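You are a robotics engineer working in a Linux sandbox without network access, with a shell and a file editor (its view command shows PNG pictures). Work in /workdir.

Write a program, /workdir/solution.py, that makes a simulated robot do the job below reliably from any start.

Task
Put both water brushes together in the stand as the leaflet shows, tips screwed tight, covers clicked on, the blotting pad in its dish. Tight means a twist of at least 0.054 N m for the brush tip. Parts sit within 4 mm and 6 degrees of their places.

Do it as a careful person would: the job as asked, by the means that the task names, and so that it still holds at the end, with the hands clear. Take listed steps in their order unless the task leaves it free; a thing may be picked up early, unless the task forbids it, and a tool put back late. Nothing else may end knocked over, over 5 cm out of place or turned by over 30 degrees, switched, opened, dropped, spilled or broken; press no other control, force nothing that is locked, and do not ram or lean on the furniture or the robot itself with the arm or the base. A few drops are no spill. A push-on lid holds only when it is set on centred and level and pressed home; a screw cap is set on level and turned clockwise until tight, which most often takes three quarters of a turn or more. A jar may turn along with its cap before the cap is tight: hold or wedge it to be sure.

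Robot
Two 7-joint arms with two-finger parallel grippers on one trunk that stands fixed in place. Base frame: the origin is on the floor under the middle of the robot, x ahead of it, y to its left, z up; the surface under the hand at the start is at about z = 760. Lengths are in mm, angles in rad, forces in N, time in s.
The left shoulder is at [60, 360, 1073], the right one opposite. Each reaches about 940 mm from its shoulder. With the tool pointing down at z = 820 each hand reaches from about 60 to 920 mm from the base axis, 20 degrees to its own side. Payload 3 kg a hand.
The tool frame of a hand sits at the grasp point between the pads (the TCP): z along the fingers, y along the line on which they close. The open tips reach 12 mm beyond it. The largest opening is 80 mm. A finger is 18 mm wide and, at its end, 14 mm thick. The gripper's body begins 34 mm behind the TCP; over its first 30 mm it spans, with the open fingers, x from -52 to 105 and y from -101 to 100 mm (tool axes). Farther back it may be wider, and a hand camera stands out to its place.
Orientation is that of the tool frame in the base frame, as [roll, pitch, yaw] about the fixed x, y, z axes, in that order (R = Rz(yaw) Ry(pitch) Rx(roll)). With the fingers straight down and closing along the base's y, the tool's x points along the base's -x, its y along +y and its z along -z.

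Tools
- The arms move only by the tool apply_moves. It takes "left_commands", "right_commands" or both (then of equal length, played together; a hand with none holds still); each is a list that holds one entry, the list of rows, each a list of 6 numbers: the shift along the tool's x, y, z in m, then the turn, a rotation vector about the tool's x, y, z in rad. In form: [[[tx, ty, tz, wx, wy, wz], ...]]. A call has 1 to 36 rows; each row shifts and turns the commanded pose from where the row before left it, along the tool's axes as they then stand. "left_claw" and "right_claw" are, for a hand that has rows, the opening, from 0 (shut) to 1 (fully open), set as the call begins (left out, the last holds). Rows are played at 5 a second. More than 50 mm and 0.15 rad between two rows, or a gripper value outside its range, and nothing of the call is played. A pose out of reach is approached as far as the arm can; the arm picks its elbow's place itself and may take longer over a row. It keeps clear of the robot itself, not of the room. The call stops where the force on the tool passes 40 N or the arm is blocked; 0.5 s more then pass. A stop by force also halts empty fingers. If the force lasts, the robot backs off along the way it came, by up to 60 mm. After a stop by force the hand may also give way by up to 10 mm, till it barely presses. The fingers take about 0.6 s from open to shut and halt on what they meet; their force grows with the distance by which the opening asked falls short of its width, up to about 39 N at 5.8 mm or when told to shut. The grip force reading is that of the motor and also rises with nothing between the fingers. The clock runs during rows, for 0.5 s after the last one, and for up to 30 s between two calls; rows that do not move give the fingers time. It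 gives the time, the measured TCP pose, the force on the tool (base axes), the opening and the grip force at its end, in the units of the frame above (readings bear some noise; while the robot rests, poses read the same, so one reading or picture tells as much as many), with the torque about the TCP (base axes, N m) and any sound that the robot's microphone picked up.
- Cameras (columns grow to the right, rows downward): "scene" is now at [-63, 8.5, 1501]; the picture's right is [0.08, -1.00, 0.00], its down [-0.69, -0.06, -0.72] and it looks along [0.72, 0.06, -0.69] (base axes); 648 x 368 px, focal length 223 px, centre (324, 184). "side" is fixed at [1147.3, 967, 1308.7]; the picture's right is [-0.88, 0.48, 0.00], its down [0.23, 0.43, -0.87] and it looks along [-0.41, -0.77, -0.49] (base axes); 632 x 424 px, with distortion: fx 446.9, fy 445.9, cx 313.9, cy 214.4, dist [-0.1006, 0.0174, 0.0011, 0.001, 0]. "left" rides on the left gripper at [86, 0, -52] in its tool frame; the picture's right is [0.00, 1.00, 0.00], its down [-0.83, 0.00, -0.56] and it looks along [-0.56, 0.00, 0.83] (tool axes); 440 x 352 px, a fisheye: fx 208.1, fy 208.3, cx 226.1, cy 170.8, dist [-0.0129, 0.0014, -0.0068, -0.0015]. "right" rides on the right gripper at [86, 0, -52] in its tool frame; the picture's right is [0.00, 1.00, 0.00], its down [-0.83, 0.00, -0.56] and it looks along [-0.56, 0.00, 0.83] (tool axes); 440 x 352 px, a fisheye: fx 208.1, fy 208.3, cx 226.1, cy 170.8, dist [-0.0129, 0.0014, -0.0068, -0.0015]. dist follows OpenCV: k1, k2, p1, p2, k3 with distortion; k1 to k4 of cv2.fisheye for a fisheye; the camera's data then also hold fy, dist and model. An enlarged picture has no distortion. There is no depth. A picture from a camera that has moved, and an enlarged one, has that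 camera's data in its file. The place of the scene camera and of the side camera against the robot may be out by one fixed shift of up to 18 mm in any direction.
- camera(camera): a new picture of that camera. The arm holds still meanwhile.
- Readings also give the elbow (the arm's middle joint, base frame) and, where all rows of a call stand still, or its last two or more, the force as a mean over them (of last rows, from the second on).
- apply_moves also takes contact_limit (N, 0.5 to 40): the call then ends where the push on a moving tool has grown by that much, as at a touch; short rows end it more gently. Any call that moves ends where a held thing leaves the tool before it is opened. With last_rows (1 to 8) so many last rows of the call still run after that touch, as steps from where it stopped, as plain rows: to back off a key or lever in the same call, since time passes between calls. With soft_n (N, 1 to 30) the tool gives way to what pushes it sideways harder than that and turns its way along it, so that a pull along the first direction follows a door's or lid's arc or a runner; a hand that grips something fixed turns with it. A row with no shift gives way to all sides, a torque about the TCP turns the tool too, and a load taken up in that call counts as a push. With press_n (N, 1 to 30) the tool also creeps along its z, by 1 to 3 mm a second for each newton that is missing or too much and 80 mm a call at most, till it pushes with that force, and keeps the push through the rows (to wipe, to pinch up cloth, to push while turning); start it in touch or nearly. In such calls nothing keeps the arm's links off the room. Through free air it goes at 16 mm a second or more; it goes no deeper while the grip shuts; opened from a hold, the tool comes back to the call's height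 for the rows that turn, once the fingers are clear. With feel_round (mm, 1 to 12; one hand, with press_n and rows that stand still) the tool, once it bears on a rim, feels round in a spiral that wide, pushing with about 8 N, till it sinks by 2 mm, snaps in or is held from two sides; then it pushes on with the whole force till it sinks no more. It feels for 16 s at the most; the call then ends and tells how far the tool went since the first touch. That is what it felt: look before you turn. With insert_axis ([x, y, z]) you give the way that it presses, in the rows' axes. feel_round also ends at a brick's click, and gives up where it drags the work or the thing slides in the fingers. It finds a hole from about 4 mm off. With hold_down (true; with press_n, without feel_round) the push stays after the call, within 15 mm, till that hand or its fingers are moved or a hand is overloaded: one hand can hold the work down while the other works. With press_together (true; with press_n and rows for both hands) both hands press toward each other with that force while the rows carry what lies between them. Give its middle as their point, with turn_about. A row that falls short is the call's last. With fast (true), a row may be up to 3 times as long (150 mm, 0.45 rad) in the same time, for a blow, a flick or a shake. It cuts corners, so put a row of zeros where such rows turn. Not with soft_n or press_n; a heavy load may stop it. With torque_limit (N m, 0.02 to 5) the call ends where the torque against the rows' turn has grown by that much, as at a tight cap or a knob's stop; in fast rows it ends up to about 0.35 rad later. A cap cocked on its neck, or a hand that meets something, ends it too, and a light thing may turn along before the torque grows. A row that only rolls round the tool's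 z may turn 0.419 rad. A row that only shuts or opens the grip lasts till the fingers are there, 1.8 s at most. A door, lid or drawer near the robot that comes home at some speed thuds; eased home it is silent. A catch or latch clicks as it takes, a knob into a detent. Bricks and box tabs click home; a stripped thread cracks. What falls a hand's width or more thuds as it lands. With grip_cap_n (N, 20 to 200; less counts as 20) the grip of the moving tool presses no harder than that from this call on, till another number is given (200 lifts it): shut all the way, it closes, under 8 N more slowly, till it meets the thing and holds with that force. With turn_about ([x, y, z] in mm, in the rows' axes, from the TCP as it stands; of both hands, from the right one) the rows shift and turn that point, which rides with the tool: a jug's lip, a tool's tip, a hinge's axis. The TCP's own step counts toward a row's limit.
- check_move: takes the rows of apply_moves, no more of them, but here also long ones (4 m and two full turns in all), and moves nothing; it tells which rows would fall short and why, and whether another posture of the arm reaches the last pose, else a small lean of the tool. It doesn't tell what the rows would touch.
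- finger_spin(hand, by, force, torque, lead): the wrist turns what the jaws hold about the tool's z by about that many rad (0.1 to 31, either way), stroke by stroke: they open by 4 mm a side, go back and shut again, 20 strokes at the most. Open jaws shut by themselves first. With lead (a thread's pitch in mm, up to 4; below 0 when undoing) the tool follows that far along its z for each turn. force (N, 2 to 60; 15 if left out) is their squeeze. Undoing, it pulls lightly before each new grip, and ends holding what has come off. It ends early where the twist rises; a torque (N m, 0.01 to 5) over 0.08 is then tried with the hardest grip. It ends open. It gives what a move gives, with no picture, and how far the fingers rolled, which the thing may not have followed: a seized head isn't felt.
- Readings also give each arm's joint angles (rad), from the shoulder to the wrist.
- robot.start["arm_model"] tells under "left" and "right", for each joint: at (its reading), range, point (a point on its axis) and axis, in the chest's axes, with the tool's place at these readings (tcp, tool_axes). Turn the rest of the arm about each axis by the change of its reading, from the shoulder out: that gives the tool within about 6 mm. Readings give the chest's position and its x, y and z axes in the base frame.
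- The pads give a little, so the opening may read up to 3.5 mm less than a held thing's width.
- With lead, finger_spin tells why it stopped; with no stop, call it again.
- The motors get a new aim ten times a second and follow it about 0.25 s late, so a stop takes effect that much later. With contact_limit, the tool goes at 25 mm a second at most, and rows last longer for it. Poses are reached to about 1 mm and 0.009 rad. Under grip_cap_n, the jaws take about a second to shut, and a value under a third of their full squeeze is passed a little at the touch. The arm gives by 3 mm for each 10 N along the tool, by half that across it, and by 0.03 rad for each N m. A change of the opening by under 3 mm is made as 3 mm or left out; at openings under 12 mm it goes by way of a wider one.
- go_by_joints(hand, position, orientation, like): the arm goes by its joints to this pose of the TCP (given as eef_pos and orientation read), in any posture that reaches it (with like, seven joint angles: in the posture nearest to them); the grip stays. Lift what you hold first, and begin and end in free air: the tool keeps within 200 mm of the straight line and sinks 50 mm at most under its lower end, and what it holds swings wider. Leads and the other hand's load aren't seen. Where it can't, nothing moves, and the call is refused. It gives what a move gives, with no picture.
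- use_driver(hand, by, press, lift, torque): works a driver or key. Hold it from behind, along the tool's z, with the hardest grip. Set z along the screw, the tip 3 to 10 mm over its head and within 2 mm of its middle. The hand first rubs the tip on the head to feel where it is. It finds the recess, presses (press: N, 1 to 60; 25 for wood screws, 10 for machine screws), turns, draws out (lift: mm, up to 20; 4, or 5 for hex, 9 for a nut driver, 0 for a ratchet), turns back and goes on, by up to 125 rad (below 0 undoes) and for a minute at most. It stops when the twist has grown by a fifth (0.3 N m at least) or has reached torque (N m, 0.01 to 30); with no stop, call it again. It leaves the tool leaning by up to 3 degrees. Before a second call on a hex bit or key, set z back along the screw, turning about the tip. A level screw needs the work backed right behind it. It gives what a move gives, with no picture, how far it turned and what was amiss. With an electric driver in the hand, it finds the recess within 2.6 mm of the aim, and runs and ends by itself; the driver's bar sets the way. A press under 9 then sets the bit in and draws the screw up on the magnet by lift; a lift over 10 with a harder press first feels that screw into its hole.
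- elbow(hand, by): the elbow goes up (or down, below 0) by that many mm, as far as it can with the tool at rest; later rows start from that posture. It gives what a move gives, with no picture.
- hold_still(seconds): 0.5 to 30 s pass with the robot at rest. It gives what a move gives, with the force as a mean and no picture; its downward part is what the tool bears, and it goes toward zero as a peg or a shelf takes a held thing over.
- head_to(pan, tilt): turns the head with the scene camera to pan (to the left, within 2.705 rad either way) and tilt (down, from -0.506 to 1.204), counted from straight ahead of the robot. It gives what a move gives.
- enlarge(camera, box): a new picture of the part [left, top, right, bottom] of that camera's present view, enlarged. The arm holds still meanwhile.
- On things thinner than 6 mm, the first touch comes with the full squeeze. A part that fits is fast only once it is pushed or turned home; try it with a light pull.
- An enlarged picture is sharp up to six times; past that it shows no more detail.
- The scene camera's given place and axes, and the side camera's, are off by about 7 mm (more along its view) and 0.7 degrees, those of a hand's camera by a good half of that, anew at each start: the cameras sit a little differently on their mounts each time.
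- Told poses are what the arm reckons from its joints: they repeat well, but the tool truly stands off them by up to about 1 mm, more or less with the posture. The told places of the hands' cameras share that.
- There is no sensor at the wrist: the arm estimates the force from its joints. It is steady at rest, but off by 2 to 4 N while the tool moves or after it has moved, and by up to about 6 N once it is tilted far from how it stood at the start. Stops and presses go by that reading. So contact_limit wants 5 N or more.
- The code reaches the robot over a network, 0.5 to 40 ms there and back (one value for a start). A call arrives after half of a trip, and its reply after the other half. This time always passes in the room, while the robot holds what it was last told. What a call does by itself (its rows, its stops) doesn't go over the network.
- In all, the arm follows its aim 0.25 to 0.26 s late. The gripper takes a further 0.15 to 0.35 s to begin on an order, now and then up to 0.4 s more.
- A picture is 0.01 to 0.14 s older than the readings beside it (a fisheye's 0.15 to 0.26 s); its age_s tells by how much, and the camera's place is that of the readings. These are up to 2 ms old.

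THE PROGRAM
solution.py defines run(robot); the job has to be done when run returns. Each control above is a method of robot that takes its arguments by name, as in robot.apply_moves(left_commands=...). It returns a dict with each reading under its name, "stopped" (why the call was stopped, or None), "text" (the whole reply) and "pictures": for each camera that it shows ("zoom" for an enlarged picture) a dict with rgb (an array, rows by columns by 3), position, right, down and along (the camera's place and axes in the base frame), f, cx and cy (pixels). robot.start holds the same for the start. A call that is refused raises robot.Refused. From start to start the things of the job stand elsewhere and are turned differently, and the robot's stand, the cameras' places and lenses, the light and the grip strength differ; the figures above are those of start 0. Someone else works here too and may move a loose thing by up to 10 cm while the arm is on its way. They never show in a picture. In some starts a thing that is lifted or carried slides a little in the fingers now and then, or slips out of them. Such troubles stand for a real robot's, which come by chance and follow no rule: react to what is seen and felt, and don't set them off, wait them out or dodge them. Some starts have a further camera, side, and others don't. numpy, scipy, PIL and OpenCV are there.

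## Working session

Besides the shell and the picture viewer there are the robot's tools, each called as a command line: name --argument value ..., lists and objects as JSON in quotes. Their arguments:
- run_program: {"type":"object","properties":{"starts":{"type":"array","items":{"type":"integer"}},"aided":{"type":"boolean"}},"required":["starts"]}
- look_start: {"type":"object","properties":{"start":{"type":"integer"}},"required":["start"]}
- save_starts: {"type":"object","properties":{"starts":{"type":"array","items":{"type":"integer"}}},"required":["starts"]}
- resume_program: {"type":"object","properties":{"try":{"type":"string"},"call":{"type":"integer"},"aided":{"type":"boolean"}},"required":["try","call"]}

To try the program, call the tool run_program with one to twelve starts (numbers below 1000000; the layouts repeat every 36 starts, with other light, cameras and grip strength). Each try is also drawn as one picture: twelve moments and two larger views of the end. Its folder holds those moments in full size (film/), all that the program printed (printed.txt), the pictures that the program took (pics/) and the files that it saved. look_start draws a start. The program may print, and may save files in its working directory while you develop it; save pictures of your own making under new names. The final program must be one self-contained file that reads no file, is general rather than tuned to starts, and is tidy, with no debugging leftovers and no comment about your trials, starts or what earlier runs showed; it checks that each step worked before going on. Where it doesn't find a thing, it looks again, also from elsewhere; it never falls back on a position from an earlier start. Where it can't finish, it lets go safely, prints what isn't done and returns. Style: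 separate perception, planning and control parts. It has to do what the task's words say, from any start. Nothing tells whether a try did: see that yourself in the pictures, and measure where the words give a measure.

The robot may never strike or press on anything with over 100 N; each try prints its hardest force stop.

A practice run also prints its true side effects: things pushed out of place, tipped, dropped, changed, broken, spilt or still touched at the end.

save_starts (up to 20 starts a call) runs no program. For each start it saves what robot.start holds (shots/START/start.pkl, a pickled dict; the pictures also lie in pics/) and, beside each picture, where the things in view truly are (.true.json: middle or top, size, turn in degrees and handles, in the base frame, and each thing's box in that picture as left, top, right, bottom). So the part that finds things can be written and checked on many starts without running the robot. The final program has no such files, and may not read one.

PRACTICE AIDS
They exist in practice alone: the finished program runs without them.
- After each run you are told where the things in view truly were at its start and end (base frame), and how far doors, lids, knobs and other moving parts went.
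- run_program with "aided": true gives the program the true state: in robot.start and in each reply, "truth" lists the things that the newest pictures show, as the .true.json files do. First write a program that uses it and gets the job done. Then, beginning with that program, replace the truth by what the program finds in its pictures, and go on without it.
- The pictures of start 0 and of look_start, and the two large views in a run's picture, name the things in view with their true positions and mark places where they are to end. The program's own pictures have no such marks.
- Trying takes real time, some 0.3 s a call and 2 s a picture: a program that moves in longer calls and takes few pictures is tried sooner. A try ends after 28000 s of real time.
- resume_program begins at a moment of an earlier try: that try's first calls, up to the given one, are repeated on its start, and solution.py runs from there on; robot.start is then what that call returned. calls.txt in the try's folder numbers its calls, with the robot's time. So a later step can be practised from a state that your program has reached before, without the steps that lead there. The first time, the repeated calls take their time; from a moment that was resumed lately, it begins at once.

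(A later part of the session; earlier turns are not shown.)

```bash
cd /workdir; sed -n 380,890p dev/src/f_task.py
```

```text
        fit = fit_part(views, part, guess, spread, self.others() + labels(self.stand), pivot=pivot)
        if not fit.credible:
            raise Trouble(f'the {part.name} cannot be made out in the fingers')
        hold.offset = nearest_twin(inverse(tool) @ fit.frame, hold.offset, part.shape)


@dataclass
class Reach:
    """How an arm gets to a grasp: the shifts from it on the way in, and the postures at the first of them.

    With a push, the fingers do not close but move the part that far.
    """
    arm: Arm
    grasp: Grasp
    way: list
    postures: list
    cost: float
    push: np.ndarray = None


class Job(Bench):
    """The steps of the leaflet."""

    # Taking and shifting

    def reaches(self, part, grasp, boxes, push=None):
        """How each arm can get to a grasp, and on from it by a push. One that has been tried costs more."""
        tool = part.frame @ inverse(grasp.offset)
        way = way_in(self.arms[0].planner, tool, grasp, part, boxes)
        for arm in self.arms_near(part.hub) if way else ():
            stations = [*(shifted(tool, shift) for shift in way), tool] + ([] if push is None else [shifted(tool, push)])
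            entries = arm.planner.entry(stations, boxes, arm.planner.ready)
            if entries:
                tries = sum(alike(tool, tried) for tried in self.tried_grasps)
                cost = grasp.cost + 0.5 * entries[0][0] + len(way) - 1 + 2 * tries
                yield Reach(arm, grasp, way, [joints for _, joints in entries], cost, push)

    def choose_grasp(self, part, for_seating, extra=(), without=()):
        """The best reach for a part that an arm can make, or None."""
        present = self.boxes(part, *without)
        boxes, options = present + list(extra), []
        for grasp in itertools.islice(clear_grasps(part, boxes, for_seating, self.chains), 400):
            if options and (len(options) > 5 or grasp.cost > min(option.cost for option in options) - 1.5):
                break
            for reach in self.reaches(part, grasp, boxes):
                if not for_seating:
                    options.append(reach)
                elif len(reach.way) == 1:
                    held = centred(grasp.offset, part.shape, grasp.width)
                    for cost, _, _ in seatings(reach.arm.planner, part, held, grasp.width, self.stand, present,
                                               reach.postures[0], spare=1.5)[:1]:
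                        options.append(replace(reach, cost=reach.cost + 0.5 * cost))
        return min(options, key=lambda option: option.cost, default=None)

    def choose_shove(self, part):
        """The best push of a rod to where it can be grasped, or half of the way there; or None."""
        boxes, options = self.boxes(part), []
        leeway = Leeway(boxes, part.hub, 210)
        for end, way, frame in shove_ways(part, self.board, boxes):
            for share in (1, 0.5):
                grasps = itertools.islice(clear_shoves(part, end, way * share, leeway, self.chains), 12)
                reach = next((reach for grasp in grasps for reach in self.reaches(part, grasp, boxes, way * share)), None)
                if reach:
                    after = self.choose_grasp(Part(part.shape, part.colour, frame), False, without=[part])
                    if after:
                        effort = np.linalg.norm(way) / 60 + difference(frame, part.frame)[1] / (8 * DEG) + 4 / share
                        options.append(replace(reach, cost=0.4 * reach.cost + effort + after.cost))
                    break
        return min(options, key=lambda option: option.cost, default=None)

    def last_look(self, arm, part):
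        """Measures a part from where the hand hovers over it; gives the move from its former pose."""
        view = arm.look(part.extent(10))
        spread = (1.5, 1.5, 0.3, 0.01, 0.01, 0.05) if part.shape is PAD else (0.3, 2, 1.5, 0.06, 0.01, 0)
        guess = upright_frame(part) if part.shape.round else part.frame
        fit = fit_part([view], part, guess, spread, self.others(part), self.screens(part), part.shape.hub)
        change = fit.frame @ inverse(guess)
        if not fit.credible or np.linalg.norm(transform(change, part.hub) - part.hub) > 4:
            part.sure = False
            raise Trouble(f'the {part.name} is no longer where it was')
        part.frame = change @ part.frame
        if part.shape is COVER and open_at_foot([view], part.frame, self.screens(part)) < -0.5:
            part.frame = end_for_end(part.frame, COVER)
            raise Trouble(f'the {part.name} lies the other way round')
        return change

    def close_on(self, arm, part, grasp, tool):
        """Lowers the open fingers round a part and shuts them. For a shallow grasp they feel for the floor."""
        arm.settle(shifted(tool, Z * 22), 0.5)
        part.sure = False
        shallow = grasp.bite < SURE_BITE
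        if arm.touch(shifted(tool, Z * 3)) or arm.touch(shifted(tool, Z * -2.5 * shallow), step=0.8):
            if arm.tool[2, 3] - tool[2, 3] > min(2.5, grasp.bite + 0.7):
                raise Trouble(f'the fingers met something on their way to the {part.name}')
            arm.move(shifted(arm.tool, Z * (0.3 if shallow else 1.0)))
        arm.grip(0, grip_cap_n=25 if part.shape is PAD else 200)
        hold = Hold(arm, part, centred(inverse(arm.tool) @ part.frame, part.shape, grasp.width), grasp.width)
        if hold.lost() or arm.opening > grasp.width + 2:
            arm.grip(grasp.opening)
            raise Trouble(f'the fingers did not close on the {part.name}')
        self.hold = hold

    @contextlib.contextmanager
    def hovering(self, part, reach):
        """Brings a hand over a part, and afterwards back the same way. Gives the tool's pose at the part."""
        arm, tool = reach.arm, part.frame @ inverse(reach.grasp.offset)
        self.tried_grasps.append(tool.copy())
        arm.grip(reach.grasp.opening, grip_cap_n=200)
        self.go(arm, reach.postures, shifted(tool, reach.way[0]))
        passed = reach.way[:1]
        try:
            for shift in reach.way[1:]:
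                arm.move(shifted(tool, shift), step=12)
                passed.append(shift)
            yield tool
        finally:
            for shift in reversed(passed):
                arm.move(shifted(tool, shift), step=12)

    def take(self, part, reach):
        """Grips a part where a last look shows it."""
        with self.hovering(part, reach) as tool:
            seen = self.last_look(reach.arm, part) @ tool
            tool[:] = shifted(seen, Z * (tool - seen)[2, 3])
            self.close_on(reach.arm, part, reach.grasp, tool)

    def shove(self, part, reach):
        """Pushes a rod along the bench with the back of a finger."""
        arm, way = reach.arm, reach.push
        with self.hovering(part, reach) as tool:
            arm.settle(shifted(tool, Z * 22), 0.5)
            part.sure = False
            if arm.touch(tool, step=1.5):
                if arm.tool[2, 3] - tool[2, 3] > 3:
                    raise Trouble(f'the fingers met something on their way to the {part.name}')
                arm.move(shifted(arm.tool, Z * 1.5))
            start = arm.aim
            arm.touch(shifted(start, way + unit(way) * SHOVE_RUN_UP), step=3)
            part.frame = shifted(part.frame, (arm.tool - start)[:3, 3] - unit(way) * SHOVE_RUN_UP)
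            arm.move(start, step=12)

    def ways_to_lay(self):
        """Free places for the held part, best first: its pose, the tool's, a gap that the hand needs, and postures."""
        hold = self.hold
        arm, part, boxes = hold.arm, hold.part, self.boxes()
        places = resting_places(part, self.board, boxes)[:150]
        for lift, frame in itertools.product((6, 12, 20), places):
            tools = [frame @ symmetry @ inverse(hold.offset) for symmetry in symmetries(part.shape)]
            for tool in sorted(tools, key=lambda tool: tool[2, 2])[:4 if part.shape is PAD else 1]:
                if arm.planner.hand_gap(shifted(tool, Z * lift), hold.width + 12, boxes) > 1:
                    entries = arm.planner.entry([shifted(tool, Z * HOVER), shifted(tool, Z * (lift - 6))], boxes, arm.joints)
                    if entries:
                        yield frame, tool, lift, [joints for _, joints in entries]

    def lay_down(self):
        """Lays the held part on a free place from which it can be taken for seating."""
        hold = self.hold
        arm, part = hold.arm, hold.part
        brushes = brush_boxes(self.stand) if part.shape.round else []
        options = []
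        for frame, tool, lift, postures in itertools.islice(self.ways_to_lay(), 30):
            reach = self.choose_grasp(Part(part.shape, part.colour, frame), True, brushes)
            options.append((lift / 2 + len(options) / 10 + (reach.cost if reach else 50), frame, tool, lift, postures))
            if len(options) > 2 and min(option[0] for option in options) < 9:
                break
        for _, frame, tool, lift, postures in sorted(options, key=lambda option: option[0]):
            if self.travel(arm, postures, shifted(tool, Z * HOVER)):
                arm.move(shifted(tool, Z * (lift + 6)))
                arm.touch(shifted(tool, Z * -4), force=6, step=1.0)
                arm.grip(hold.width + 12)
                part.frame, self.hold = frame, None
                arm.move(shifted(arm.tool, Z * HOVER), step=12)
                return
        raise Trouble(f'there is no place to lay the {part.name}')

    def set_down(self):
        """Lowers the held part onto whatever is below it, and lets go."""
        hold = self.hold
        arm = hold.arm
        arm.touch(shifted(arm.tool, Z * (TABLE_HEIGHT - arm.tool[2, 3])), force=6)
        arm.grip(hold.width + 12)
        hold.part.frame, self.hold = None, None
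        arm.move(shifted(arm.tool, Z * HOVER), step=12)

    def free_hand(self):
        if self.hold:
            try:
                self.lay_down()
            except Trouble:
                self.recover()
                if self.hold:
                    self.set_down()

    def in_the_way(self, part):
        """A loose neighbour that keeps the hands from a part and can itself be taken, or None."""
        near = sorted((other for other in self.others(part) if not other.seated),
                      key=lambda other: np.linalg.norm(other.hub - part.hub))
        near = [other for other in near if np.linalg.norm(other.hub - part.hub) < 130]
        for group in [[other] for other in near] + [near] * (len(near) > 1):
            if self.choose_grasp(part, False, without=group):
                for other in group:
                    if self.choose_grasp(other, False):
                        return other
        return None

    def shift(self, part):
        """Brings a located part that lies badly to a better place, or else clears its side."""
        reach = self.choose_grasp(part, for_seating=False)
        if reach is None and (neighbour := self.in_the_way(part)):
            part = neighbour
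            self.locate(part)
            reach = self.choose_grasp(part, for_seating=False)
        shove = self.choose_shove(part) if part.shape is not PAD and (reach is None or reach.cost > 14) else None
        if shove and (reach is None or shove.cost < reach.cost):
            self.shove(part, shove)
        elif reach:
            self.take(part, reach)
            self.lay_down()
        else:
            raise Trouble(f'the {part.name} cannot be reached')

    def fetch(self, part):
        """Takes a part in a grasp that is good for seating it, shifting it first where it has to."""
        self.free_hand()
        for _ in range(6):
            self.locate(part)
            reach = self.choose_grasp(part, for_seating=True)
            if reach is not None:
                self.take(part, reach)
                return
            self.shift(part)
        raise Trouble(f'the {part.name} cannot be taken the right way round')

    def make_room(self, part):
        """Shifts a part that the upright brushes would later keep the hand from."""
        brushes, barrels = brush_boxes(self.stand), [other for other in self.parts if other.shape is BARREL]
        self.free_hand()
        if part.frame is not None and min(box.distance(part.hub + Z * 50) for box in brushes) > 125:
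            return
        for _ in range(3):
            self.locate(part)
            for for_seating in (True, False):
                reach = self.choose_grasp(part, for_seating, brushes, barrels)
                if reach and reach.grasp.cost < 7:
                    return
            self.shift(part)

    # Seating

    def look_past_hand(self, arm, points):
        """A view of points near the holding hand, which may hide some of them."""
        hold = self.hold
        if hold.lost():
            raise Trouble(f'the {hold.part.name} slipped out')
        hold.part.frame = hold.frame
        view = arm.look(points)
        if arm is not hold.arm:
            view.screens += hand_boxes(hold.arm.tool, hold.arm.opening)
        return view

    def measure_seat(self, arm):
        """Where a hand's camera sees the seat of the held part; None if it does not."""
        part = self.hold.part
        carried = part.shape.boxes(self.hold.frame)
        if part.kind in ('pad', 'barrel'):
            low, high = (-112, -10) if part.shape is PAD else (-54, 57)
            view = self.look_past_hand(arm, transform(self.stand, corners((-40, low, -8), (40, high, 0))))
            screens = [box for other in self.others() for box in other.shape.boxes(other.frame)]
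            fit = fit_stand([view], self.stand, screens + carried, spread=(3, 3, 0, 0, 0, 0.02), reaches=(12, 8, 5, 3, 2))
            return seat_of(part, fit.frame) if fit.support > 0.45 else None
        below = self.below(part)
        standing = Part(standing_shape(part.colour, part.kind == 'cover'), part.colour, seat_of(below[0], self.stand))
        view = self.look_past_hand(arm, standing.extent(5))
        height = TIP_SET_ON if part.kind == 'tip' else COVER_HOME
        fit = fit_part([view], standing, standing.frame, (1.2, 1.2, 0, 0.006, 0.006, 0.05),
                       [part, *labels(self.stand)], self.screens(*below) + carried, Z * height)
        return pose(transform(fit.frame, Z * height), self.stand[:3, :3]) if fit.credible else None

    def line_up(self, symmetry, watcher):
        """Lines the held part up over its seat, as its own hand and the watcher see both.

        Gives the tool's pose for seating.
        """
        hold = self.hold
        arm, part = hold.arm, hold.part
        eyes = [arm, watcher] if watcher else [arm]
        outlook, via, *_ = seating_stations(seat_of(part, self.stand) @ symmetry @ inverse(hold.offset), part)
        if difference(arm.tool, outlook)[0] > 10:
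            arm.move(via)
        arm.move(outlook)
        seats = [self.measure_seat(eye) for eye in eyes]
        if seats[-1] is None and self.track_stand(self.look_past_hand(eyes[-1], self.stand[:3, 3] + corners((-150, -150, 0), (150, 150, 0)))):
            raise Trouble('the stand has been moved')
        if all(seat is None for seat in seats):
            raise Trouble(f'the seat of the {part.name} cannot be made out')
        seats = [seat if seat is not None else next(seen for seen in seats if seen is not None) for seat in seats]
        arm.move(via)
        for _ in range(3):
            before = hold.offset
            arm.settle(seating_stations(seats[0] @ symmetry @ inverse(before), part)[2], 1.0)
            part.frame = hold.frame
            views = [self.look_past_hand(eye, part.extent(7)) for eye in eyes]
            for view, seat in zip(views, seats):
                view.frame = shifted(view.frame, (seats[0] - seat)[:3, 3])
            self.look_in_hand(views)
            distance, angle = difference(before, hold.offset)
            if distance < 2 and angle < 2 * DEG:
                break
        return seats[0] @ symmetry @ inverse(hold.offset)

    def lower(self, tool, aside):
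        """Lowers the held part into its seat; tells whether it went down all the way."""
        arm, kind = self.hold.arm, self.hold.part.kind
        tool = shifted(tool, aside)
        arm.settle(shifted(tool, Z * (ENTRY[kind] + 3)), 0.25)
        if not arm.touch(shifted(tool, Z * 5), step=1.5):
            arm.touch(shifted(tool, Z * -3), step=0.8)
        if self.hold.lost():
            raise Trouble(f'the {self.hold.part.name} slipped out')
        return arm.tool[2, 3] - tool[2, 3] < {'pad': 3.5, 'barrel': 4, 'tip': 2.2, 'cover': 4}[kind]

    def seat(self, part):
        """Takes a part and sets it into its seat."""
        if self.hold is None or self.hold.part is not part:
            self.fetch(part)
        hold = self.hold
        arm = hold.arm
        ways = seatings(arm.planner, part, hold.offset, hold.width, self.stand, self.boxes(), arm.joints)
        if not ways:
            self.lay_down()
            raise Trouble(f'the {part.name} sat badly in the fingers')
        symmetry = ways[0][1]
        seat = seat_of(part, self.stand)
        stations = seating_stations(seat @ symmetry @ inverse(hold.offset), part)
        self.go(arm, [joints for _, twin, joints in ways if twin is symmetry], stations[0])
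        watcher = self.post_watcher(transform(seat, Z * ENTRY[part.kind]), stations[0], stations[2])
        for aside in ((0, 0), (0, 0), (0.9, 0), (-0.9, 0)):
            tool = self.line_up(symmetry, watcher)
            if self.lower(tool, np.array([*aside, 0])):
                break
            arm.move(shifted(arm.tool, Z * (tool[2, 3] + ENTRY[part.kind] + 12 - arm.tool[2, 3])), step=6)
        else:
            self.lay_down()
            raise Trouble(f'the {part.name} would not go into its seat')
        if part.kind == 'cover':
            part.fastened = any(arm.press(force) for force in (16, 24, 30))
        self.let_go(part)
        self.confirm([part], watcher)
        self.rest(self.other(arm))

    def let_go(self, part):
        arm = self.hold.arm
        arm.grip(self.hold.width + (7 if part.kind == 'pad' else 11))
        part.frame, part.sure, part.seated, self.hold = seat_of(part, self.stand), True, True, None
        away = Z * 50 if part.kind == 'pad' else -arm.tool[:3, 2] * 45 + Z * 10
        arm.move(shifted(arm.tool, away), step=10)

    # Fastening

    def reach_over(self, place, opening):
        """Brings a hand, fingers down, above a point over the brushes; gives the arm and its pose at the point."""
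        boxes, options = self.boxes(), []
        for arm in self.arms_near(place):
            for heading in np.arange(0, 360, 45) * DEG:
                tool = pose(place, axes(-Z, level(heading)))
                for cost, joints in arm.planner.entry([shifted(tool, Z * 55), tool], boxes, arm.planner.ready)[:1]:
                    options.append((cost + 2 * abs(joints[6] - arm.planner.ready[6]), arm, tool, joints))
        if not options:
            raise Trouble('no hand reaches over the stand')
        _, arm, tool, joints = min(options, key=lambda option: option[0])
        arm.grip(opening, grip_cap_n=200)
        self.go(arm, [joints], shifted(tool, Z * 55))
        return arm, tool

    def see_seated(self, arm, part, spread):
        """Measures a part on its barrel from where the hand is."""
        view = arm.look(part.extent(10))
        below = self.below(part)
        screens = self.screens(part, *below)
        return fit_part([view], part, part.frame, spread, below, screens, part.shape.hub)

    @staticmethod
    def spin_tight(arm, lowest):
        """Turns a tip, a round at a time, until the twist has stopped the hand twice; tells whether it has.

        Between the rounds the hand goes back over the middle of the hole, no deeper than its lowest pose.
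        """
        stops, room = 0, arm.tool[2, 3] - lowest[2, 3]
        for squeeze in [15] * 3 + [25] * 9:
            lead = {'lead': THREAD_PITCH} if room > 0.7 else {}
            rolled, tight = arm.spin(2 * math.pi, force=squeeze, torque=0.09, **lead)
            stops = stops + 1 if tight and rolled < 0.3 else int(tight)
            room = np.clip(arm.tool[2, 3] - lowest[2, 3], 0, max(0, room))
            arm.move(shifted(lowest, Z * room))
            if stops == 2:
                return True
        return False

    def screw(self, tip):
        """Screws a tip tight from above, and turns its barrel back to the middle of its play."""
        grip_height = 26.0
        arm, tool = self.reach_over(transform(seat_of(tip, self.stand), Z * grip_height), 28)
        fit = self.see_seated(arm, tip, (1.5, 1.5, 0.7, 0.01, 0.01, 0))
        if not fit.credible:
            self.confirm([tip])
            raise Trouble(f'the {tip.name} cannot be made out from above')
        lowest = shifted(tool, Z * (TIP_HOME - TIP_SET_ON))
        tool = shifted(tool, (transform(fit.frame, Z * 15) - tool[:3, 3]) * (1, 1, 0))
        arm.settle(shifted(tool, Z * 14))
        if arm.touch(tool, step=1.5):
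            arm.move(shifted(arm.tool, Z * 2.5))
        tip.fastened = self.spin_tight(arm, lowest)
        if tip.fastened:
            tip.frame = place_of(tip, self.stand)
            arm.grip(0, grip_cap_n=20)
            arm.move(nudged(arm.tool, [0, 0, 0, 0, 0, -4.5 * DEG]))
        arm.grip(28)
        arm.move(shifted(arm.tool, Z * 55), step=12)
        if not tip.fastened:
            raise Trouble(f'the {tip.name} did not come tight')

    def push_home(self, cover):
        """Presses a cover down with the shut fingers until it clicks."""
        arm, tool = self.reach_over(transform(cover.frame, Z * (COVER.length + FINGER_REACH)), 0)
        arm.settle(shifted(tool, Z * 15))
        arm.touch(shifted(tool, Z * -4), step=1.0)
        cover.fastened = any(arm.press(force) for force in (22, 30))
        arm.move(shifted(arm.tool, Z * 55), step=12)
        if not cover.fastened:
            raise Trouble(f'the {cover.name} did not click')

    # The order of the work

    def recover(self):
        """Notes a part that has slipped out, and gets a hand that is down among the things clear again."""
        self.link.call('hold_still', seconds=1.5)
        if self.hold and self.hold.lost():
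            self.hold.part.frame, self.hold.part.sure, self.hold = None, False, None
        for arm in self.arms:
            if self.leaflet is not None and arm.planner.hand_gap(arm.tool, arm.opening, self.boxes()) < 15:
                roofed = arm.planner.hand_gap(shifted(arm.tool, Z * 50), arm.opening, leaflet_boxes(self.leaflet)) < 5
                arm.aim = arm.tool
                for shift in (Z * 15, Z * 10 - Y * 70) if roofed else (Z * 50,):
                    arm.touch(shifted(arm.tool, shift), force=15, step=5)

    def persist(self, step, *arguments, attempts=6):
        """Tries a step several times; a held part gets a new grasp after every second failure."""
        for attempt in range(attempts):
            try:
                if attempt:
                    self.recover()
                    if attempt % 2 == 0:
                        self.free_hand()
                return step(*arguments)
            except Trouble as trouble:
                print(f'Setback: {trouble}.')
                if attempt == attempts - 1:
                    raise

    def fit(self, part):
        if not part.seated:
            self.seat(part)
        if part.kind == 'tip' and not part.fastened:
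            self.screw(part)
        if part.kind == 'cover' and not part.fastened:
            self.push_home(part)

    def assemble(self):
        """Fits all parts that are not fitted yet, in the leaflet's order, and looks the result over."""
        for part in self.parts:
            if part.kind == 'barrel' and not any(other.seated for other in self.parts[1:]):
                for later in self.parts[3:]:
                    with contextlib.suppress(Trouble):
                        self.persist(self.make_room, later, attempts=3)
            self.persist(self.fit, part)
        self.confirm([part for part in self.parts if part.kind in ('pad', 'cover')])

    def work(self):
        self.persist(self.get_bearings)
        self.persist(self.survey)
        self.persist(self.assemble, attempts=2)

    def undone(self):
        return [part.name for part in self.parts
                if not part.seated or (part.kind in ('tip', 'cover') and not part.fastened)]

    def finish(self):
        """Lays down what is still held and takes the hands clear."""
        for step in (self.recover, self.free_hand, lambda: self.rest(*self.arms)):
            try:
                step()
            except Trouble as trouble:
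                print(f'While clearing up: {trouble}.')


def run(robot):
    job = Job(robot)
    try:
        job.work()
    except Trouble as trouble:
        print(f'Giving up: {trouble}.')
    finally:
        job.finish()
    print(f'Not done: {", ".join(job.undone())}.' if job.undone() else 'Done.')
```

```bash
cd /workdir; ls runs | tail -45 | tr '\n' ' '; sh dev/build.sh dev/debug.py; python3 -c "import ast;ast.parse(open('solution.py').read())"; cp -r dev/src dev/src_v6; sed -n 270,296p dev/src/d_planning.py
```

```text
030_start15 030_start16 030_start17 030_start18 030_start19 030_start20 030_start21 030_start22 030_start23 031_start24 031_start25 031_start26 031_start27 031_start28 031_start29 031_start30 031_start31 031_start32 031_start33 031_start34 031_start35 032_start1 032_start24 032_start28 032_start31 032_start33 032_start34 032_start4 032_start5 033_start12 033_start21 033_start22 033_start3 033_start6 033_start9 034_start1 034_start12 034_start13 034_start17 034_start21 034_start27 034_start3 034_start31 034_start6 034_start9         return np.all([relief.clearance(tools, finger * (1, side, 1)) > 0.3 for side in (-1, 1)], axis=0)

    def hand_gaps(self, tools):
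        gaps = [box.distance(placed(tools, HAND_POINTS)).min(axis=1) for box in self.roofs]
        return np.min([self.under_hand.clearance(tools, HAND_POINTS), *gaps], axis=0)


@dataclass
class Grasp:
    """A way to take a part: its pose in the tool frame, and the openings before and on it.

    The bite is how far the fingers reach past the line on which they bear.
    """
    offset: np.ndarray
    opening: float
    width: float
    bite: float
    cost: float


@dataclass
class Candidates:
    """Many grasps at once. Those of one family differ only in depth and opening."""
    tools: np.ndarray
    openings: np.ndarray
    widths: np.ndarray
    bites: np.ndarray
```

run_program --starts '[57,76,60,73,49,48,42,63,38,43,44,46]' --aided false

```text
start 57: the program ran to its end; ended at 1125 s after 772 calls; force stops 0; side effects: none; picture: runs/035_start57/film.png
truly, at the start (base frame, mm): blotting pad middle [598.0, 110.0, 777.0], turned -71.0 degrees; brush barrel middle [690.0, 180.0, 780.0], turned -180.0 degrees; brush barrel middle [690.0, -120.0, 780.0], turned 0.0 degrees; brush tip middle [595.0, 267.0, 766.0], turned 89.0 degrees; brush cover middle [743.0, 100.0, 773.0], turned -33.0 degrees; brush tip middle [555.0, -60.0, 770.0], turned -174.0 degrees; brush cover middle [735.0, -92.0, 774.0], turned 10.0 degrees; brush stand middle [680.0, 27.0, 783.0], turned -90.0 degrees; project board middle [650.0, 30.0, 770.0], turned -90.0 degrees; water brush leaflet middle [627.0, 497.0, 893.0], turned -90.0 degrees; pen cap middle [836.0, 246.0, 771.0], turned -105.0 degrees; water brush middle [814.0, 81.0, 772.0], turned 146.0 degrees; pen cap middle [846.0, 200.0, 771.0], turned -103.0 degrees; pen cap middle [860.0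, 225.0, 771.0], turned -95.0 degrees; brush head middle [870.0, 122.0, 772.0], turned 149.0 degrees; harbour brush pen middle [888.0, 230.0, 770.0], turned -105.0 degrees
truly, at the end (base frame, mm): blotting pad middle [681.0, -22.0, 785.0], turned 180.0 degrees; brush barrel middle [680.0, 80.0, 821.0], turned 90.0 degrees; brush barrel middle [680.0, 31.0, 821.0], turned 90.0 degrees; brush tip middle [546.0, 260.0, 766.0], turned 88.0 degrees; brush cover middle [743.0, 100.0, 773.0], turned -33.0 degrees; brush tip middle [555.0, -60.0, 770.0], turned -171.0 degrees; brush cover middle [735.0, -92.0, 774.0], turned 10.0 degrees; water brush leaflet middle [627.0, 497.0, 893.0], turned -90.0 degrees
truly, parts that move: embossing folder turns from 0 (shut) to 104 (open) degrees: -0 at the start, -0 to -0 on the way, -0 at the end; press bed slides from 0 (shut) to 235 (open) mm: 0 at the start, 0 to 0 on the way, 0 at the end
Giving up: the blue tip cannot be reached.
Not done: blue tip, orange tip, blue cover, orange cover.
setbacks 14 cpu 215

start 76: the program ran to its end; ended at 1551 s after 1028 calls; force stops 0; side effects: none; picture: runs/035_start76/film.png
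truly, at the start (base frame, mm): blotting pad middle [544.0, -156.0, 777.0], turned -105.0 degrees; brush barrel middle [640.0, 30.0, 780.0], turned 180.0 degrees; brush barrel middle [640.0, -270.0, 780.0], turned 0.0 degrees; brush tip middle [592.0, 71.0, 772.0], turned 68.0 degrees; brush cover middle [594.0, 32.0, 774.0], turned 38.0 degrees; brush tip middle [511.0, -18.0, 771.0], turned -175.0 degrees; brush cover middle [568.0, -239.0, 774.0], turned 50.0 degrees; brush stand middle [630.0, -123.0, 783.0], turned -90.0 degrees; project board middle [600.0, -120.0, 770.0], turned -90.0 degrees; blank white card middle [767.0, -316.0, 765.0], its own corners [[725.0, -372.0, 765.0], [807.0, -373.0, 765.0], [809.0, -260.0, 765.0], [727.0, -259.0, 765.0]], 100% lying open; sponge middle [780.0, -475.0, 776.0]; water brush leaflet middle [603.0, 377.0, 893.0], turned -86.0 degrees; water brush middle [764.0, -69.0, 772.0], turned 146.0 degrees; brush head middle [820.0, -28.0, 772.0], turned 149.0 degrees
truly, at the end (base frame, mm): blotting pad middle [629.0, -172.0, 785.0], turned -91.0 degrees; brush barrel middle [630.0, -70.0, 821.0], turned 91.0 degrees; brush barrel middle [630.0, -121.0, 821.0], turned 91.0 degrees; brush tip middle [630.0, -70.0, 889.0], turned -123.0 degrees; brush cover middle [630.0, -70.0, 901.0], turned 160.0 degrees; brush tip middle [630.0, -121.0, 889.0], turned 166.0 degrees; brush cover middle [630.0, -121.0, 901.0], turned -168.0 degrees; water brush leaflet middle [603.0, 377.0, 893.0], turned -86.0 degrees
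Done.
setbacks 0 cpu 97

start 60: the program ran to its end; ended at 1484 s after 917 calls; force stops 0; side effects: none; picture: runs/035_start60/film.png
truly, at the start (base frame, mm): blotting pad middle [579.0, -63.0, 777.0], turned 48.0 degrees; brush barrel middle [690.0, 179.0, 780.0], turned 180.0 degrees; brush barrel middle [690.0, -120.0, 780.0], turned 0.0 degrees; brush tip middle [635.0, -155.0, 772.0], turned -143.0 degrees; brush cover middle [555.0, 206.0, 772.0], turned 178.0 degrees; brush tip middle [643.0, -82.0, 772.0], turned 148.0 degrees; brush cover middle [762.0, 61.0, 768.0], turned 171.0 degrees; brush stand middle [680.0, 26.0, 783.0], turned -90.0 degrees; project board middle [650.0, 30.0, 770.0], turned -90.0 degrees; blank white card middle [817.0, -166.0, 765.0], its own corners [[775.0, -222.0, 765.0], [857.0, -223.0, 765.0], [859.0, -110.0, 765.0], [777.0, -109.0, 765.0]], 100% lying open; sponge middle [830.0, -325.0, 776.0]; water brush leaflet middle [637.0, 548.0, 893.0], turned -92.0 degrees; pen cap middle [836.0, 246.0, 771.0], turned -105.0 degrees
truly, at the end (base frame, mm): blotting pad middle [681.0, -24.0, 785.0], turned -1.0 degrees; brush barrel middle [680.0, 80.0, 821.0], turned 89.0 degrees; brush barrel middle [680.0, 30.0, 821.0], turned 90.0 degrees; brush tip middle [680.0, 80.0, 889.0], turned 169.0 degrees; brush cover middle [680.0, 80.0, 901.0], turned -164.0 degrees; brush tip middle [680.0, 30.0, 889.0], turned -172.0 degrees; brush cover middle [680.0, 30.0, 901.0], turned -15.0 degrees; water brush leaflet middle [637.0, 548.0, 893.0], turned -92.0 degrees
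truly, parts that move: embossing folder turns from 0 (shut) to 104 (open) degrees: -0 at the start, -0 to -0 on the way, -0 at the end; press bed slides from 0 (shut) to 235 (open) mm: 0 at the start, 0 to 0 on the way, 0 at the end
Done.
setbacks 0 cpu 69

start 73: the program ran to its end; ended at 1598 s after 1037 calls; force stops 0; side effects: none; picture: runs/035_start73/film.png
truly, at the start (base frame, mm): blotting pad middle [678.0, -117.0, 777.0], turned 22.0 degrees; brush barrel middle [790.0, 129.0, 780.0], turned 180.0 degrees; brush barrel middle [790.0, -170.0, 780.0], turned 0.0 degrees; brush tip middle [649.0, 104.0, 768.0], turned -116.0 degrees; brush cover middle [857.0, 92.0, 768.0], turned 23.0 degrees; brush tip middle [762.0, -169.0, 772.0], turned 1.0 degrees; brush cover middle [705.0, 37.0, 773.0], turned -67.0 degrees; water brush leaflet middle [752.0, 436.0, 893.0], turned -88.0 degrees; blue card middle [935.0, 335.0, 760.0], its own corners [[876.0, 372.0, 760.0], [881.0, 290.0, 760.0], [994.0, 298.0, 760.0], [989.0, 380.0, 760.0]], 100% lying open; brush stand middle [780.0, -24.0, 783.0], turned -90.0 degrees; project board middle [750.0, -20.0, 770.0], turned -90.0 degrees; gift box lid middle [935.0, 480.0, 788.0], turned -94.0 degrees; gift box middle [935.0, 480.0, 776.0], turned -94.0 degrees
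truly, at the end (base frame, mm): blotting pad middle [780.0, -73.0, 785.0], turned 0.0 degrees; brush barrel middle [780.0, 29.0, 821.0], turned 90.0 degrees; brush barrel middle [780.0, -21.0, 821.0], turned 89.0 degrees; brush tip middle [780.0, 29.0, 889.0], turned -124.0 degrees; brush cover middle [780.0, 29.0, 901.0], turned 111.0 degrees; brush tip middle [780.0, -21.0, 889.0], turned -172.0 degrees; brush cover middle [780.0, -21.0, 901.0], turned 170.0 degrees; water brush leaflet middle [752.0, 436.0, 893.0], turned -88.0 degrees
Done.
setbacks 0 cpu 97

start 49: the program ran to its end; ended at 1512 s after 964 calls; force stops 0; side effects: none; picture: runs/035_start49/film.png
truly, at the start (base frame, mm): blotting pad middle [552.0, 148.0, 775.0], turned 106.0 degrees; brush barrel middle [690.0, 129.0, 780.0], turned 180.0 degrees; brush barrel middle [690.0, -170.0, 780.0], turned 0.0 degrees; brush tip middle [748.0, 58.0, 768.0], turned 39.0 degrees; brush cover middle [521.0, -10.0, 768.0], turned -120.0 degrees; brush tip middle [749.0, 28.0, 768.0], turned 38.0 degrees; brush cover middle [632.0, -178.0, 773.0], turned 87.0 degrees; water brush leaflet middle [655.0, 468.0, 893.0], turned -88.0 degrees; brush stand middle [680.0, -24.0, 783.0], turned -90.0 degrees; project board middle [650.0, -20.0, 770.0], turned -90.0 degrees; blank white card middle [817.0, -216.0, 765.0], its own corners [[775.0, -272.0, 765.0], [857.0, -273.0, 765.0], [859.0, -160.0, 765.0], [777.0, -159.0, 765.0]], 100% lying open; water brush middle [814.0, 31.0, 772.0], turned 146.0 degrees; sponge middle [830.0, -375.0, 776.0]; blue card middle [835.0, 335.0, 760.0], its own corners [[776.0, 372.0, 760.0], [781.0, 290.0, 760.0], [894.0, 298.0, 760.0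], [889.0, 380.0, 760.0]], 100% lying open
truly, at the end (base frame, mm): blotting pad middle [680.0, -72.0, 785.0], turned 0.0 degrees; brush barrel middle [680.0, 30.0, 821.0], turned 91.0 degrees; brush barrel middle [680.0, -20.0, 821.0], turned 89.0 degrees; brush tip middle [680.0, 30.0, 889.0], turned -121.0 degrees; brush cover middle [680.0, 30.0, 901.0], turned -44.0 degrees; brush tip middle [680.0, -20.0, 889.0], turned -34.0 degrees; brush cover middle [680.0, -20.0, 901.0], turned 165.0 degrees; water brush leaflet middle [655.0, 468.0, 893.0], turned -88.0 degrees
truly, parts that move: embossing folder turns from 0 (shut) to 104 (open) degrees: -0 at the start, -0 to -0 on the way, -0 at the end; press bed slides from 0 (shut) to 235 (open) mm: 0 at the start, 0 to 0 on the way, 0 at the end
Done.
setbacks 0 cpu 74

start 48: the program ran to its end; ended at 1236 s after 799 calls; force stops 0; side effects: none; picture: runs/035_start48/film.png
truly, at the start (base frame, mm): blotting pad middle [653.0, -65.0, 776.0], turned -16.0 degrees; brush barrel middle [790.0, 130.0, 780.0], turned 180.0 degrees; brush barrel middle [790.0, -170.0, 780.0], turned 0.0 degrees; brush tip middle [859.0, 232.0, 766.0], turned 3.0 degrees; brush cover middle [707.0, 47.0, 773.0], turned -106.0 degrees; brush tip middle [658.0, 62.0, 771.0], turned 113.0 degrees; brush cover middle [729.0, -290.0, 768.0], turned -37.0 degrees; brush stand middle [780.0, -23.0, 783.0], turned -90.0 degrees; project board middle [750.0, -20.0, 770.0], turned -90.0 degrees; water brush leaflet middle [758.0, 475.0, 893.0], turned -88.0 degrees
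truly, at the end (base frame, mm): blotting pad middle [780.0, -74.0, 785.0], turned 0.0 degrees; brush barrel middle [781.0, 29.0, 821.0], turned 92.0 degrees; brush barrel middle [781.0, -20.0, 821.0], turned 90.0 degrees; brush tip middle [781.0, 30.0, 889.0], turned 62.0 degrees; brush cover middle [781.0, 30.0, 901.0], turned 165.0 degrees; brush tip middle [781.0, -20.0, 889.0], turned 163.0 degrees; brush cover middle [781.0, -20.0, 901.0], turned -56.0 degrees; water brush leaflet middle [760.0, 479.0, 893.0], turned -88.0 degrees
Done.
setbacks 0 cpu 62

start 42: the program ran to its end; ended at 1425 s after 921 calls; force stops 0; side effects: none; picture: runs/035_start42/film.png
truly, at the start (base frame, mm): blotting pad middle [613.0, -56.0, 777.0], turned -9.0 degrees; brush barrel middle [740.0, 130.0, 780.0], turned 180.0 degrees; brush barrel middle [740.0, -169.0, 780.0], turned 0.0 degrees; brush tip middle [667.0, 222.0, 766.0], turned -157.0 degrees; brush cover middle [776.0, 126.0, 774.0], turned -36.0 degrees; brush tip middle [646.0, -215.0, 772.0], turned -155.0 degrees; brush cover middle [667.0, -174.0, 773.0], turned 86.0 degrees; water brush leaflet middle [702.0, 489.0, 893.0], turned -95.0 degrees; project board middle [700.0, -20.0, 770.0], turned -90.0 degrees; brush stand middle [730.0, -23.0, 783.0], turned -90.0 degrees; blank white card middle [867.0, -216.0, 765.0], its own corners [[825.0, -272.0, 765.0], [907.0, -273.0, 765.0], [909.0, -160.0, 765.0], [827.0, -159.0, 765.0]], 100% lying open; pen cap middle [886.0, 196.0, 771.0], turned -105.0 degrees; sponge middle [880.0, -375.0, 776.0]; blue card middle [885.0, 335.0, 760.0], its own corners [[826.0, 372.0, 760.0], [831.0, 290.0, 760.0], [944.0, 298.0, 760.0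], [939.0, 380.0, 760.0]], 100% lying open; pen cap middle [903.0, 204.0, 771.0], turned 72.0 degrees; pen cap middle [896.0, 150.0, 771.0], turned -103.0 degrees
truly, at the end (base frame, mm): blotting pad middle [730.0, -72.0, 785.0], turned 90.0 degrees; brush barrel middle [730.0, 30.0, 821.0], turned 89.0 degrees; brush barrel middle [730.0, -20.0, 821.0], turned 89.0 degrees; brush tip middle [730.0, 30.0, 889.0], turned 135.0 degrees; brush cover middle [730.0, 30.0, 901.0], turned 166.0 degrees; brush tip middle [730.0, -20.0, 889.0], turned 146.0 degrees; brush cover middle [730.0, -20.0, 901.0], turned -166.0 degrees; water brush leaflet middle [702.0, 489.0, 893.0], turned -95.0 degrees
Done.
setbacks 0 cpu 60

start 63: the program ran to its end; ended at 1251 s after 830 calls; force stops 0; side effects: none; picture: runs/035_start63/film.png
truly, at the start (base frame, mm): blotting pad middle [637.0, 199.0, 777.0], turned 90.0 degrees; brush barrel middle [690.0, 179.0, 780.0], turned 180.0 degrees; brush barrel middle [690.0, -120.0, 780.0], turned 0.0 degrees; brush tip middle [552.0, 215.0, 769.0], turned 113.0 degrees; brush cover middle [614.0, -54.0, 773.0], turned -28.0 degrees; brush tip middle [600.0, -166.0, 772.0], turned -109.0 degrees; brush cover middle [584.0, -210.0, 767.0], turned -107.0 degrees; brush stand middle [680.0, 26.0, 783.0], turned -90.0 degrees; project board middle [650.0, 30.0, 770.0], turned -90.0 degrees; water brush middle [814.0, 81.0, 772.0], turned 146.0 degrees; water brush leaflet middle [623.0, 483.0, 893.0], turned -88.0 degrees; blank white card middle [817.0, -166.0, 765.0], its own corners [[775.0, -222.0, 765.0], [857.0, -223.0, 765.0], [859.0, -110.0, 765.0], [777.0, -109.0, 765.0]], 100% lying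 open; sponge middle [830.0, -325.0, 776.0]; brush head middle [870.0, 122.0, 772.0], turned 149.0 degrees; harbour brush pen middle [889.0, 230.0, 770.0], turned -105.0 degrees; melon brush pen middle [899.0, 186.0, 770.0], turned -103.0 degrees
truly, at the end (base frame, mm): blotting pad middle [680.0, -24.0, 785.0], turned 90.0 degrees; brush barrel middle [680.0, 80.0, 821.0], turned 90.0 degrees; brush barrel middle [680.0, 30.0, 821.0], turned 89.0 degrees; brush tip middle [680.0, 80.0, 889.0], turned 165.0 degrees; brush cover middle [680.0, 80.0, 901.0], turned 165.0 degrees; brush tip middle [681.0, 30.0, 889.0], turned 169.0 degrees; brush cover middle [681.0, 30.0, 901.0], turned 146.0 degrees; water brush leaflet middle [623.0, 483.0, 893.0], turned -88.0 degrees
truly, parts that move: embossing folder turns from 0 (shut) to 104 (open) degrees: -0 at the start, -0 to -0 on the way, -0 at the end; press bed slides from 0 (shut) to 235 (open) mm: 0 at the start, 0 to 0 on the way, 0 at the end
Done.
setbacks 0 cpu 56

start 38: the program ran to its end; ended at 1354 s after 893 calls; force stops 0; side effects: none; picture: runs/035_start38/film.png
truly, at the start (base frame, mm): blotting pad middle [555.0, -237.0, 776.0], turned 13.0 degrees; brush barrel middle [690.0, 79.0, 780.0], turned 180.0 degrees; brush barrel middle [690.0, -220.0, 780.0], turned 0.0 degrees; brush tip middle [602.0, -108.0, 772.0], turned 88.0 degrees; brush cover middle [661.0, -215.0, 774.0], turned 46.0 degrees; brush tip middle [747.0, 67.0, 769.0], turned -63.0 degrees; brush cover middle [656.0, -288.0, 773.0], turned -53.0 degrees; brush stand middle [680.0, -74.0, 783.0], turned -90.0 degrees; project board middle [650.0, -70.0, 770.0], turned -90.0 degrees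; water brush middle [814.0, -19.0, 772.0], turned 146.0 degrees; water brush leaflet middle [635.0, 411.0, 893.0], turned -96.0 degrees; sponge middle [830.0, -425.0, 776.0]
truly, at the end (base frame, mm): blotting pad middle [681.0, -122.0, 785.0], turned -90.0 degrees; brush barrel middle [681.0, -20.0, 821.0], turned 90.0 degrees; brush barrel middle [680.0, -70.0, 821.0], turned 92.0 degrees; brush tip middle [681.0, -20.0, 889.0], turned 170.0 degrees; brush cover middle [681.0, -20.0, 901.0], turned 171.0 degrees; brush tip middle [680.0, -70.0, 889.0], turned -15.0 degrees; brush cover middle [680.0, -70.0, 901.0], turned -165.0 degrees; water brush leaflet middle [635.0, 411.0, 893.0], turned -96.0 degrees
Done.
setbacks 0 cpu 68

start 43: the program ran to its end; ended at 1421 s after 870 calls; force stops 0; side effects: none; picture: runs/035_start43/film.png
truly, at the start (base frame, mm): blotting pad middle [598.0, -151.0, 775.0], turned 154.0 degrees; brush barrel middle [740.0, 130.0, 780.0], turned -180.0 degrees; brush barrel middle [740.0, -170.0, 780.0], turned 0.0 degrees; brush tip middle [703.0, 208.0, 770.0], turned 105.0 degrees; brush cover middle [619.0, 65.0, 773.0], turned -63.0 degrees; brush tip middle [596.0, 100.0, 766.0], turned -154.0 degrees; brush cover middle [618.0, -91.0, 773.0], turned 1.0 degrees; water brush leaflet middle [670.0, 477.0, 893.0], turned -91.0 degrees; brush stand middle [730.0, -23.0, 783.0], turned -90.0 degrees; project board middle [700.0, -20.0, 770.0], turned -90.0 degrees
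truly, at the end (base frame, mm): blotting pad middle [730.0, -73.0, 785.0], turned 180.0 degrees; brush barrel middle [730.0, 30.0, 821.0], turned 90.0 degrees; brush barrel middle [730.0, -19.0, 821.0], turned 91.0 degrees; brush tip middle [730.0, 30.0, 889.0], turned 169.0 degrees; brush cover middle [730.0, 30.0, 901.0], turned 163.0 degrees; brush tip middle [730.0, -19.0, 889.0], turned -165.0 degrees; brush cover middle [730.0, -19.0, 901.0], turned 165.0 degrees; water brush leaflet middle [670.0, 477.0, 893.0], turned -91.0 degrees
Done.
setbacks 0 cpu 60

start 44: the program ran to its end; ended at 1364 s after 904 calls; force stops 0; side effects: none; picture: runs/035_start44/film.png
truly, at the start (base frame, mm): blotting pad middle [505.0, 208.0, 776.0], turned 17.0 degrees; brush barrel middle [640.0, 179.0, 780.0], turned 180.0 degrees; brush barrel middle [640.0, -120.0, 780.0], turned 0.0 degrees; brush tip middle [595.0, 181.0, 772.0], turned 92.0 degrees; brush cover middle [523.0, 101.0, 773.0], turned -51.0 degrees; brush tip middle [696.0, -153.0, 770.0], turned -174.0 degrees; brush cover middle [551.0, -41.0, 773.0], turned -53.0 degrees; water brush leaflet middle [575.0, 533.0, 893.0], turned -91.0 degrees; blank white card middle [767.0, -166.0, 765.0], its own corners [[725.0, -222.0, 765.0], [807.0, -223.0, 765.0], [809.0, -110.0, 765.0], [727.0, -109.0, 765.0]], 100% lying open; sponge middle [780.0, -325.0, 776.0]; brush stand middle [630.0, 26.0, 783.0], turned -90.0 degrees; pen cap middle [786.0, 246.0, 771.0], turned -105.0 degrees; project board middle [600.0, 30.0, 770.0], turned -90.0 degrees; pen cap middle [803.0, 254.0, 771.0], turned 72.0 degrees; blue card middle [785.0, 385.0, 760.0], its own corners [[726.0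, 422.0, 760.0], [731.0, 340.0, 760.0], [844.0, 348.0, 760.0], [839.0, 430.0, 760.0]], 100% lying open; pen cap middle [796.0, 200.0, 771.0], turned -103.0 degrees
truly, at the end (base frame, mm): blotting pad middle [630.0, -24.0, 785.0], turned -89.0 degrees; brush barrel middle [630.0, 79.0, 821.0], turned 91.0 degrees; brush barrel middle [630.0, 29.0, 821.0], turned 89.0 degrees; brush tip middle [630.0, 79.0, 889.0], turned -169.0 degrees; brush cover middle [630.0, 79.0, 901.0], turned -165.0 degrees; brush tip middle [630.0, 29.0, 889.0], turned 9.0 degrees; brush cover middle [630.0, 29.0, 901.0], turned -166.0 degrees; water brush leaflet middle [575.0, 533.0, 893.0], turned -91.0 degrees
truly, parts that move: embossing folder turns from 0 (shut) to 104 (open) degrees: -0 at the start, -0 to -0 on the way, -0 at the end; press bed slides from 0 (shut) to 235 (open) mm: 0 at the start, 0 to 0 on the way, 0 at the end
Done.
setbacks 1 cpu 63

start 46: the program ran to its end; ended at 1349 s after 871 calls; force stops 0; side effects: none; picture: runs/035_start46/film.png
truly, at the start (base frame, mm): blotting pad middle [582.0, 191.0, 777.0], turned 94.0 degrees; brush barrel middle [690.0, 129.0, 780.0], turned 180.0 degrees; brush barrel middle [690.0, -170.0, 780.0], turned 0.0 degrees; brush tip middle [529.0, -6.0, 766.0], turned 43.0 degrees; brush cover middle [645.0, 147.0, 773.0], turned 22.0 degrees; brush tip middle [593.0, -178.0, 772.0], turned 120.0 degrees; brush cover middle [574.0, 69.0, 773.0], turned 108.0 degrees; water brush leaflet middle [643.0, 470.0, 893.0], turned -85.0 degrees; project board middle [650.0, -20.0, 770.0], turned -90.0 degrees; brush stand middle [680.0, -24.0, 783.0], turned -90.0 degrees; blank white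 card middle [817.0, -216.0, 765.0], its own corners [[775.0, -272.0, 765.0], [857.0, -273.0, 765.0], [859.0, -160.0, 765.0], [777.0, -159.0, 765.0]], 100% lying open; water brush middle [814.0, 31.0, 772.0], turned 146.0 degrees; sponge middle [830.0, -375.0, 776.0]; blue card middle [835.0, 335.0, 760.0], its own corners [[776.0, 372.0, 760.0], [781.0, 290.0, 760.0], [894.0, 298.0, 760.0], [889.0, 380.0, 760.0]], 100% lying open
truly, at the end (base frame, mm): blotting pad middle [680.0, -74.0, 785.0], turned 90.0 degrees; brush barrel middle [680.0, 30.0, 821.0], turned 94.0 degrees; brush barrel middle [680.0, -20.0, 821.0], turned 91.0 degrees; brush tip middle [680.0, 30.0, 889.0], turned 61.0 degrees; brush cover middle [680.0, 30.0, 901.0], turned -158.0 degrees; brush tip middle [680.0, -20.0, 889.0], turned 149.0 degrees; brush cover middle [680.0, -20.0, 901.0], turned 165.0 degrees; water brush leaflet middle [643.0, 470.0, 893.0], turned -85.0 degrees
truly, parts that move: embossing folder turns from 0 (shut) to 104 (open) degrees: -0 at the start, -0 to -0 on the way, -0 at the end
Done.
setbacks 1 cpu 60
```

```bash
cd /workdir; grep -E "TAKE|Setback|close_on|shove|STOP|measure_leaflet|REFUSED" runs/035_start57/trace.txt | cut -c1-260
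```

```text
[99 110s] measure_leaflet [627.78 498.3  892.41] 0.5 
[126 146s] TAKE magenta pad fetch right bite 10.0 off [-0.  -0.  24.5] toolz [ 0. -0. -1.] open 54 cost 0.0/1.0 way [ 0.  0. 45.]
[146 178s] close_on right magenta pad w 39.4 F 22.1 dz -0.0 
[308 376s] TAKE blue barrel fetch left bite 9.0 off [ 1.99  0.   50.24] toolz [-0.99 -0.   -0.12] open 27 cost 0.3/1.9 way [ 0.  0. 45.]
[323 398s] close_on left blue barrel w 16.4 F 38.1 dz 0.1 
[387 477s] TAKE orange barrel fetch right bite 9.0 off [ 1.94  0.   50.48] toolz [-0.97  0.   -0.24] open 27 cost 0.1/1.2 way [ 0.  0. 45.]
[402 499s] close_on right orange barrel w 16.4 F 38.3 dz 0.5 
[466 578s] choose_shove blue tip left bite 2.7 off [ -2.9    3.34 -60.55] toolz [-0.95  0.23  0.21] open 80 cost 3.5/18.2 way [  0. -60.  34.] push [-31.14  -4.74   0.  ] cpu 34.8
[488 643s] shove blue tip [575.48 261.44 767.51] 
[510 671s] choose_shove blue tip left bite 2.5 off [  6.69  -5.91 -59.48] toolz [-0.89  0.46 -0.  ] open 80 cost 5.9/18.4 way [  0. -60.  34.] push [-14.93  -1.49   0.  ] cpu 17.3
[528 719s] shove blue tip [559.73 256.92 767.19] 
[548 745s] choose_shove blue tip None cpu 5.8
[548 745s] Setback: the blue tip cannot be reached.
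[567 778s] choose_shove blue tip None cpu 5.8
[567 778s] Setback: the blue tip cannot be reached.
[587 811s] choose_shove blue tip None cpu 6.6
[587 811s] Setback: the blue tip cannot be reached.
[607 844s] choose_shove blue tip None cpu 5.7
[607 844s] Setback: the blue tip cannot be reached.
[627 878s] choose_shove blue tip None cpu 5.8
[627 878s] Setback: the blue tip cannot be reached.
[647 910s] choose_shove blue tip None cpu 5.7
[647 910s] Setback: the blue tip cannot be reached.
[647 910s] Setback: the blue tip cannot be reached.
[667 943s] choose_shove blue tip None cpu 6.1
[667 943s] Setback: the blue tip cannot be reached.
[687 975s] choose_shove blue tip None cpu 5.7
[687 975s] Setback: the blue tip cannot be reached.
[707 1008s] choose_shove blue tip None cpu 6.5
[707 1008s] Setback: the blue tip cannot be reached.
[727 1042s] choose_shove blue tip None cpu 5.8
[727 1042s] Setback: the blue tip cannot be reached.
[747 1076s] choose_shove blue tip None cpu 5.7
[747 1076s] Setback: the blue tip cannot be reached.
[767 1109s] choose_shove blue tip None cpu 6.3
[767 1109s] Setback: the blue tip cannot be reached.
[767 1109s] Setback: the blue tip cannot be reached.
```

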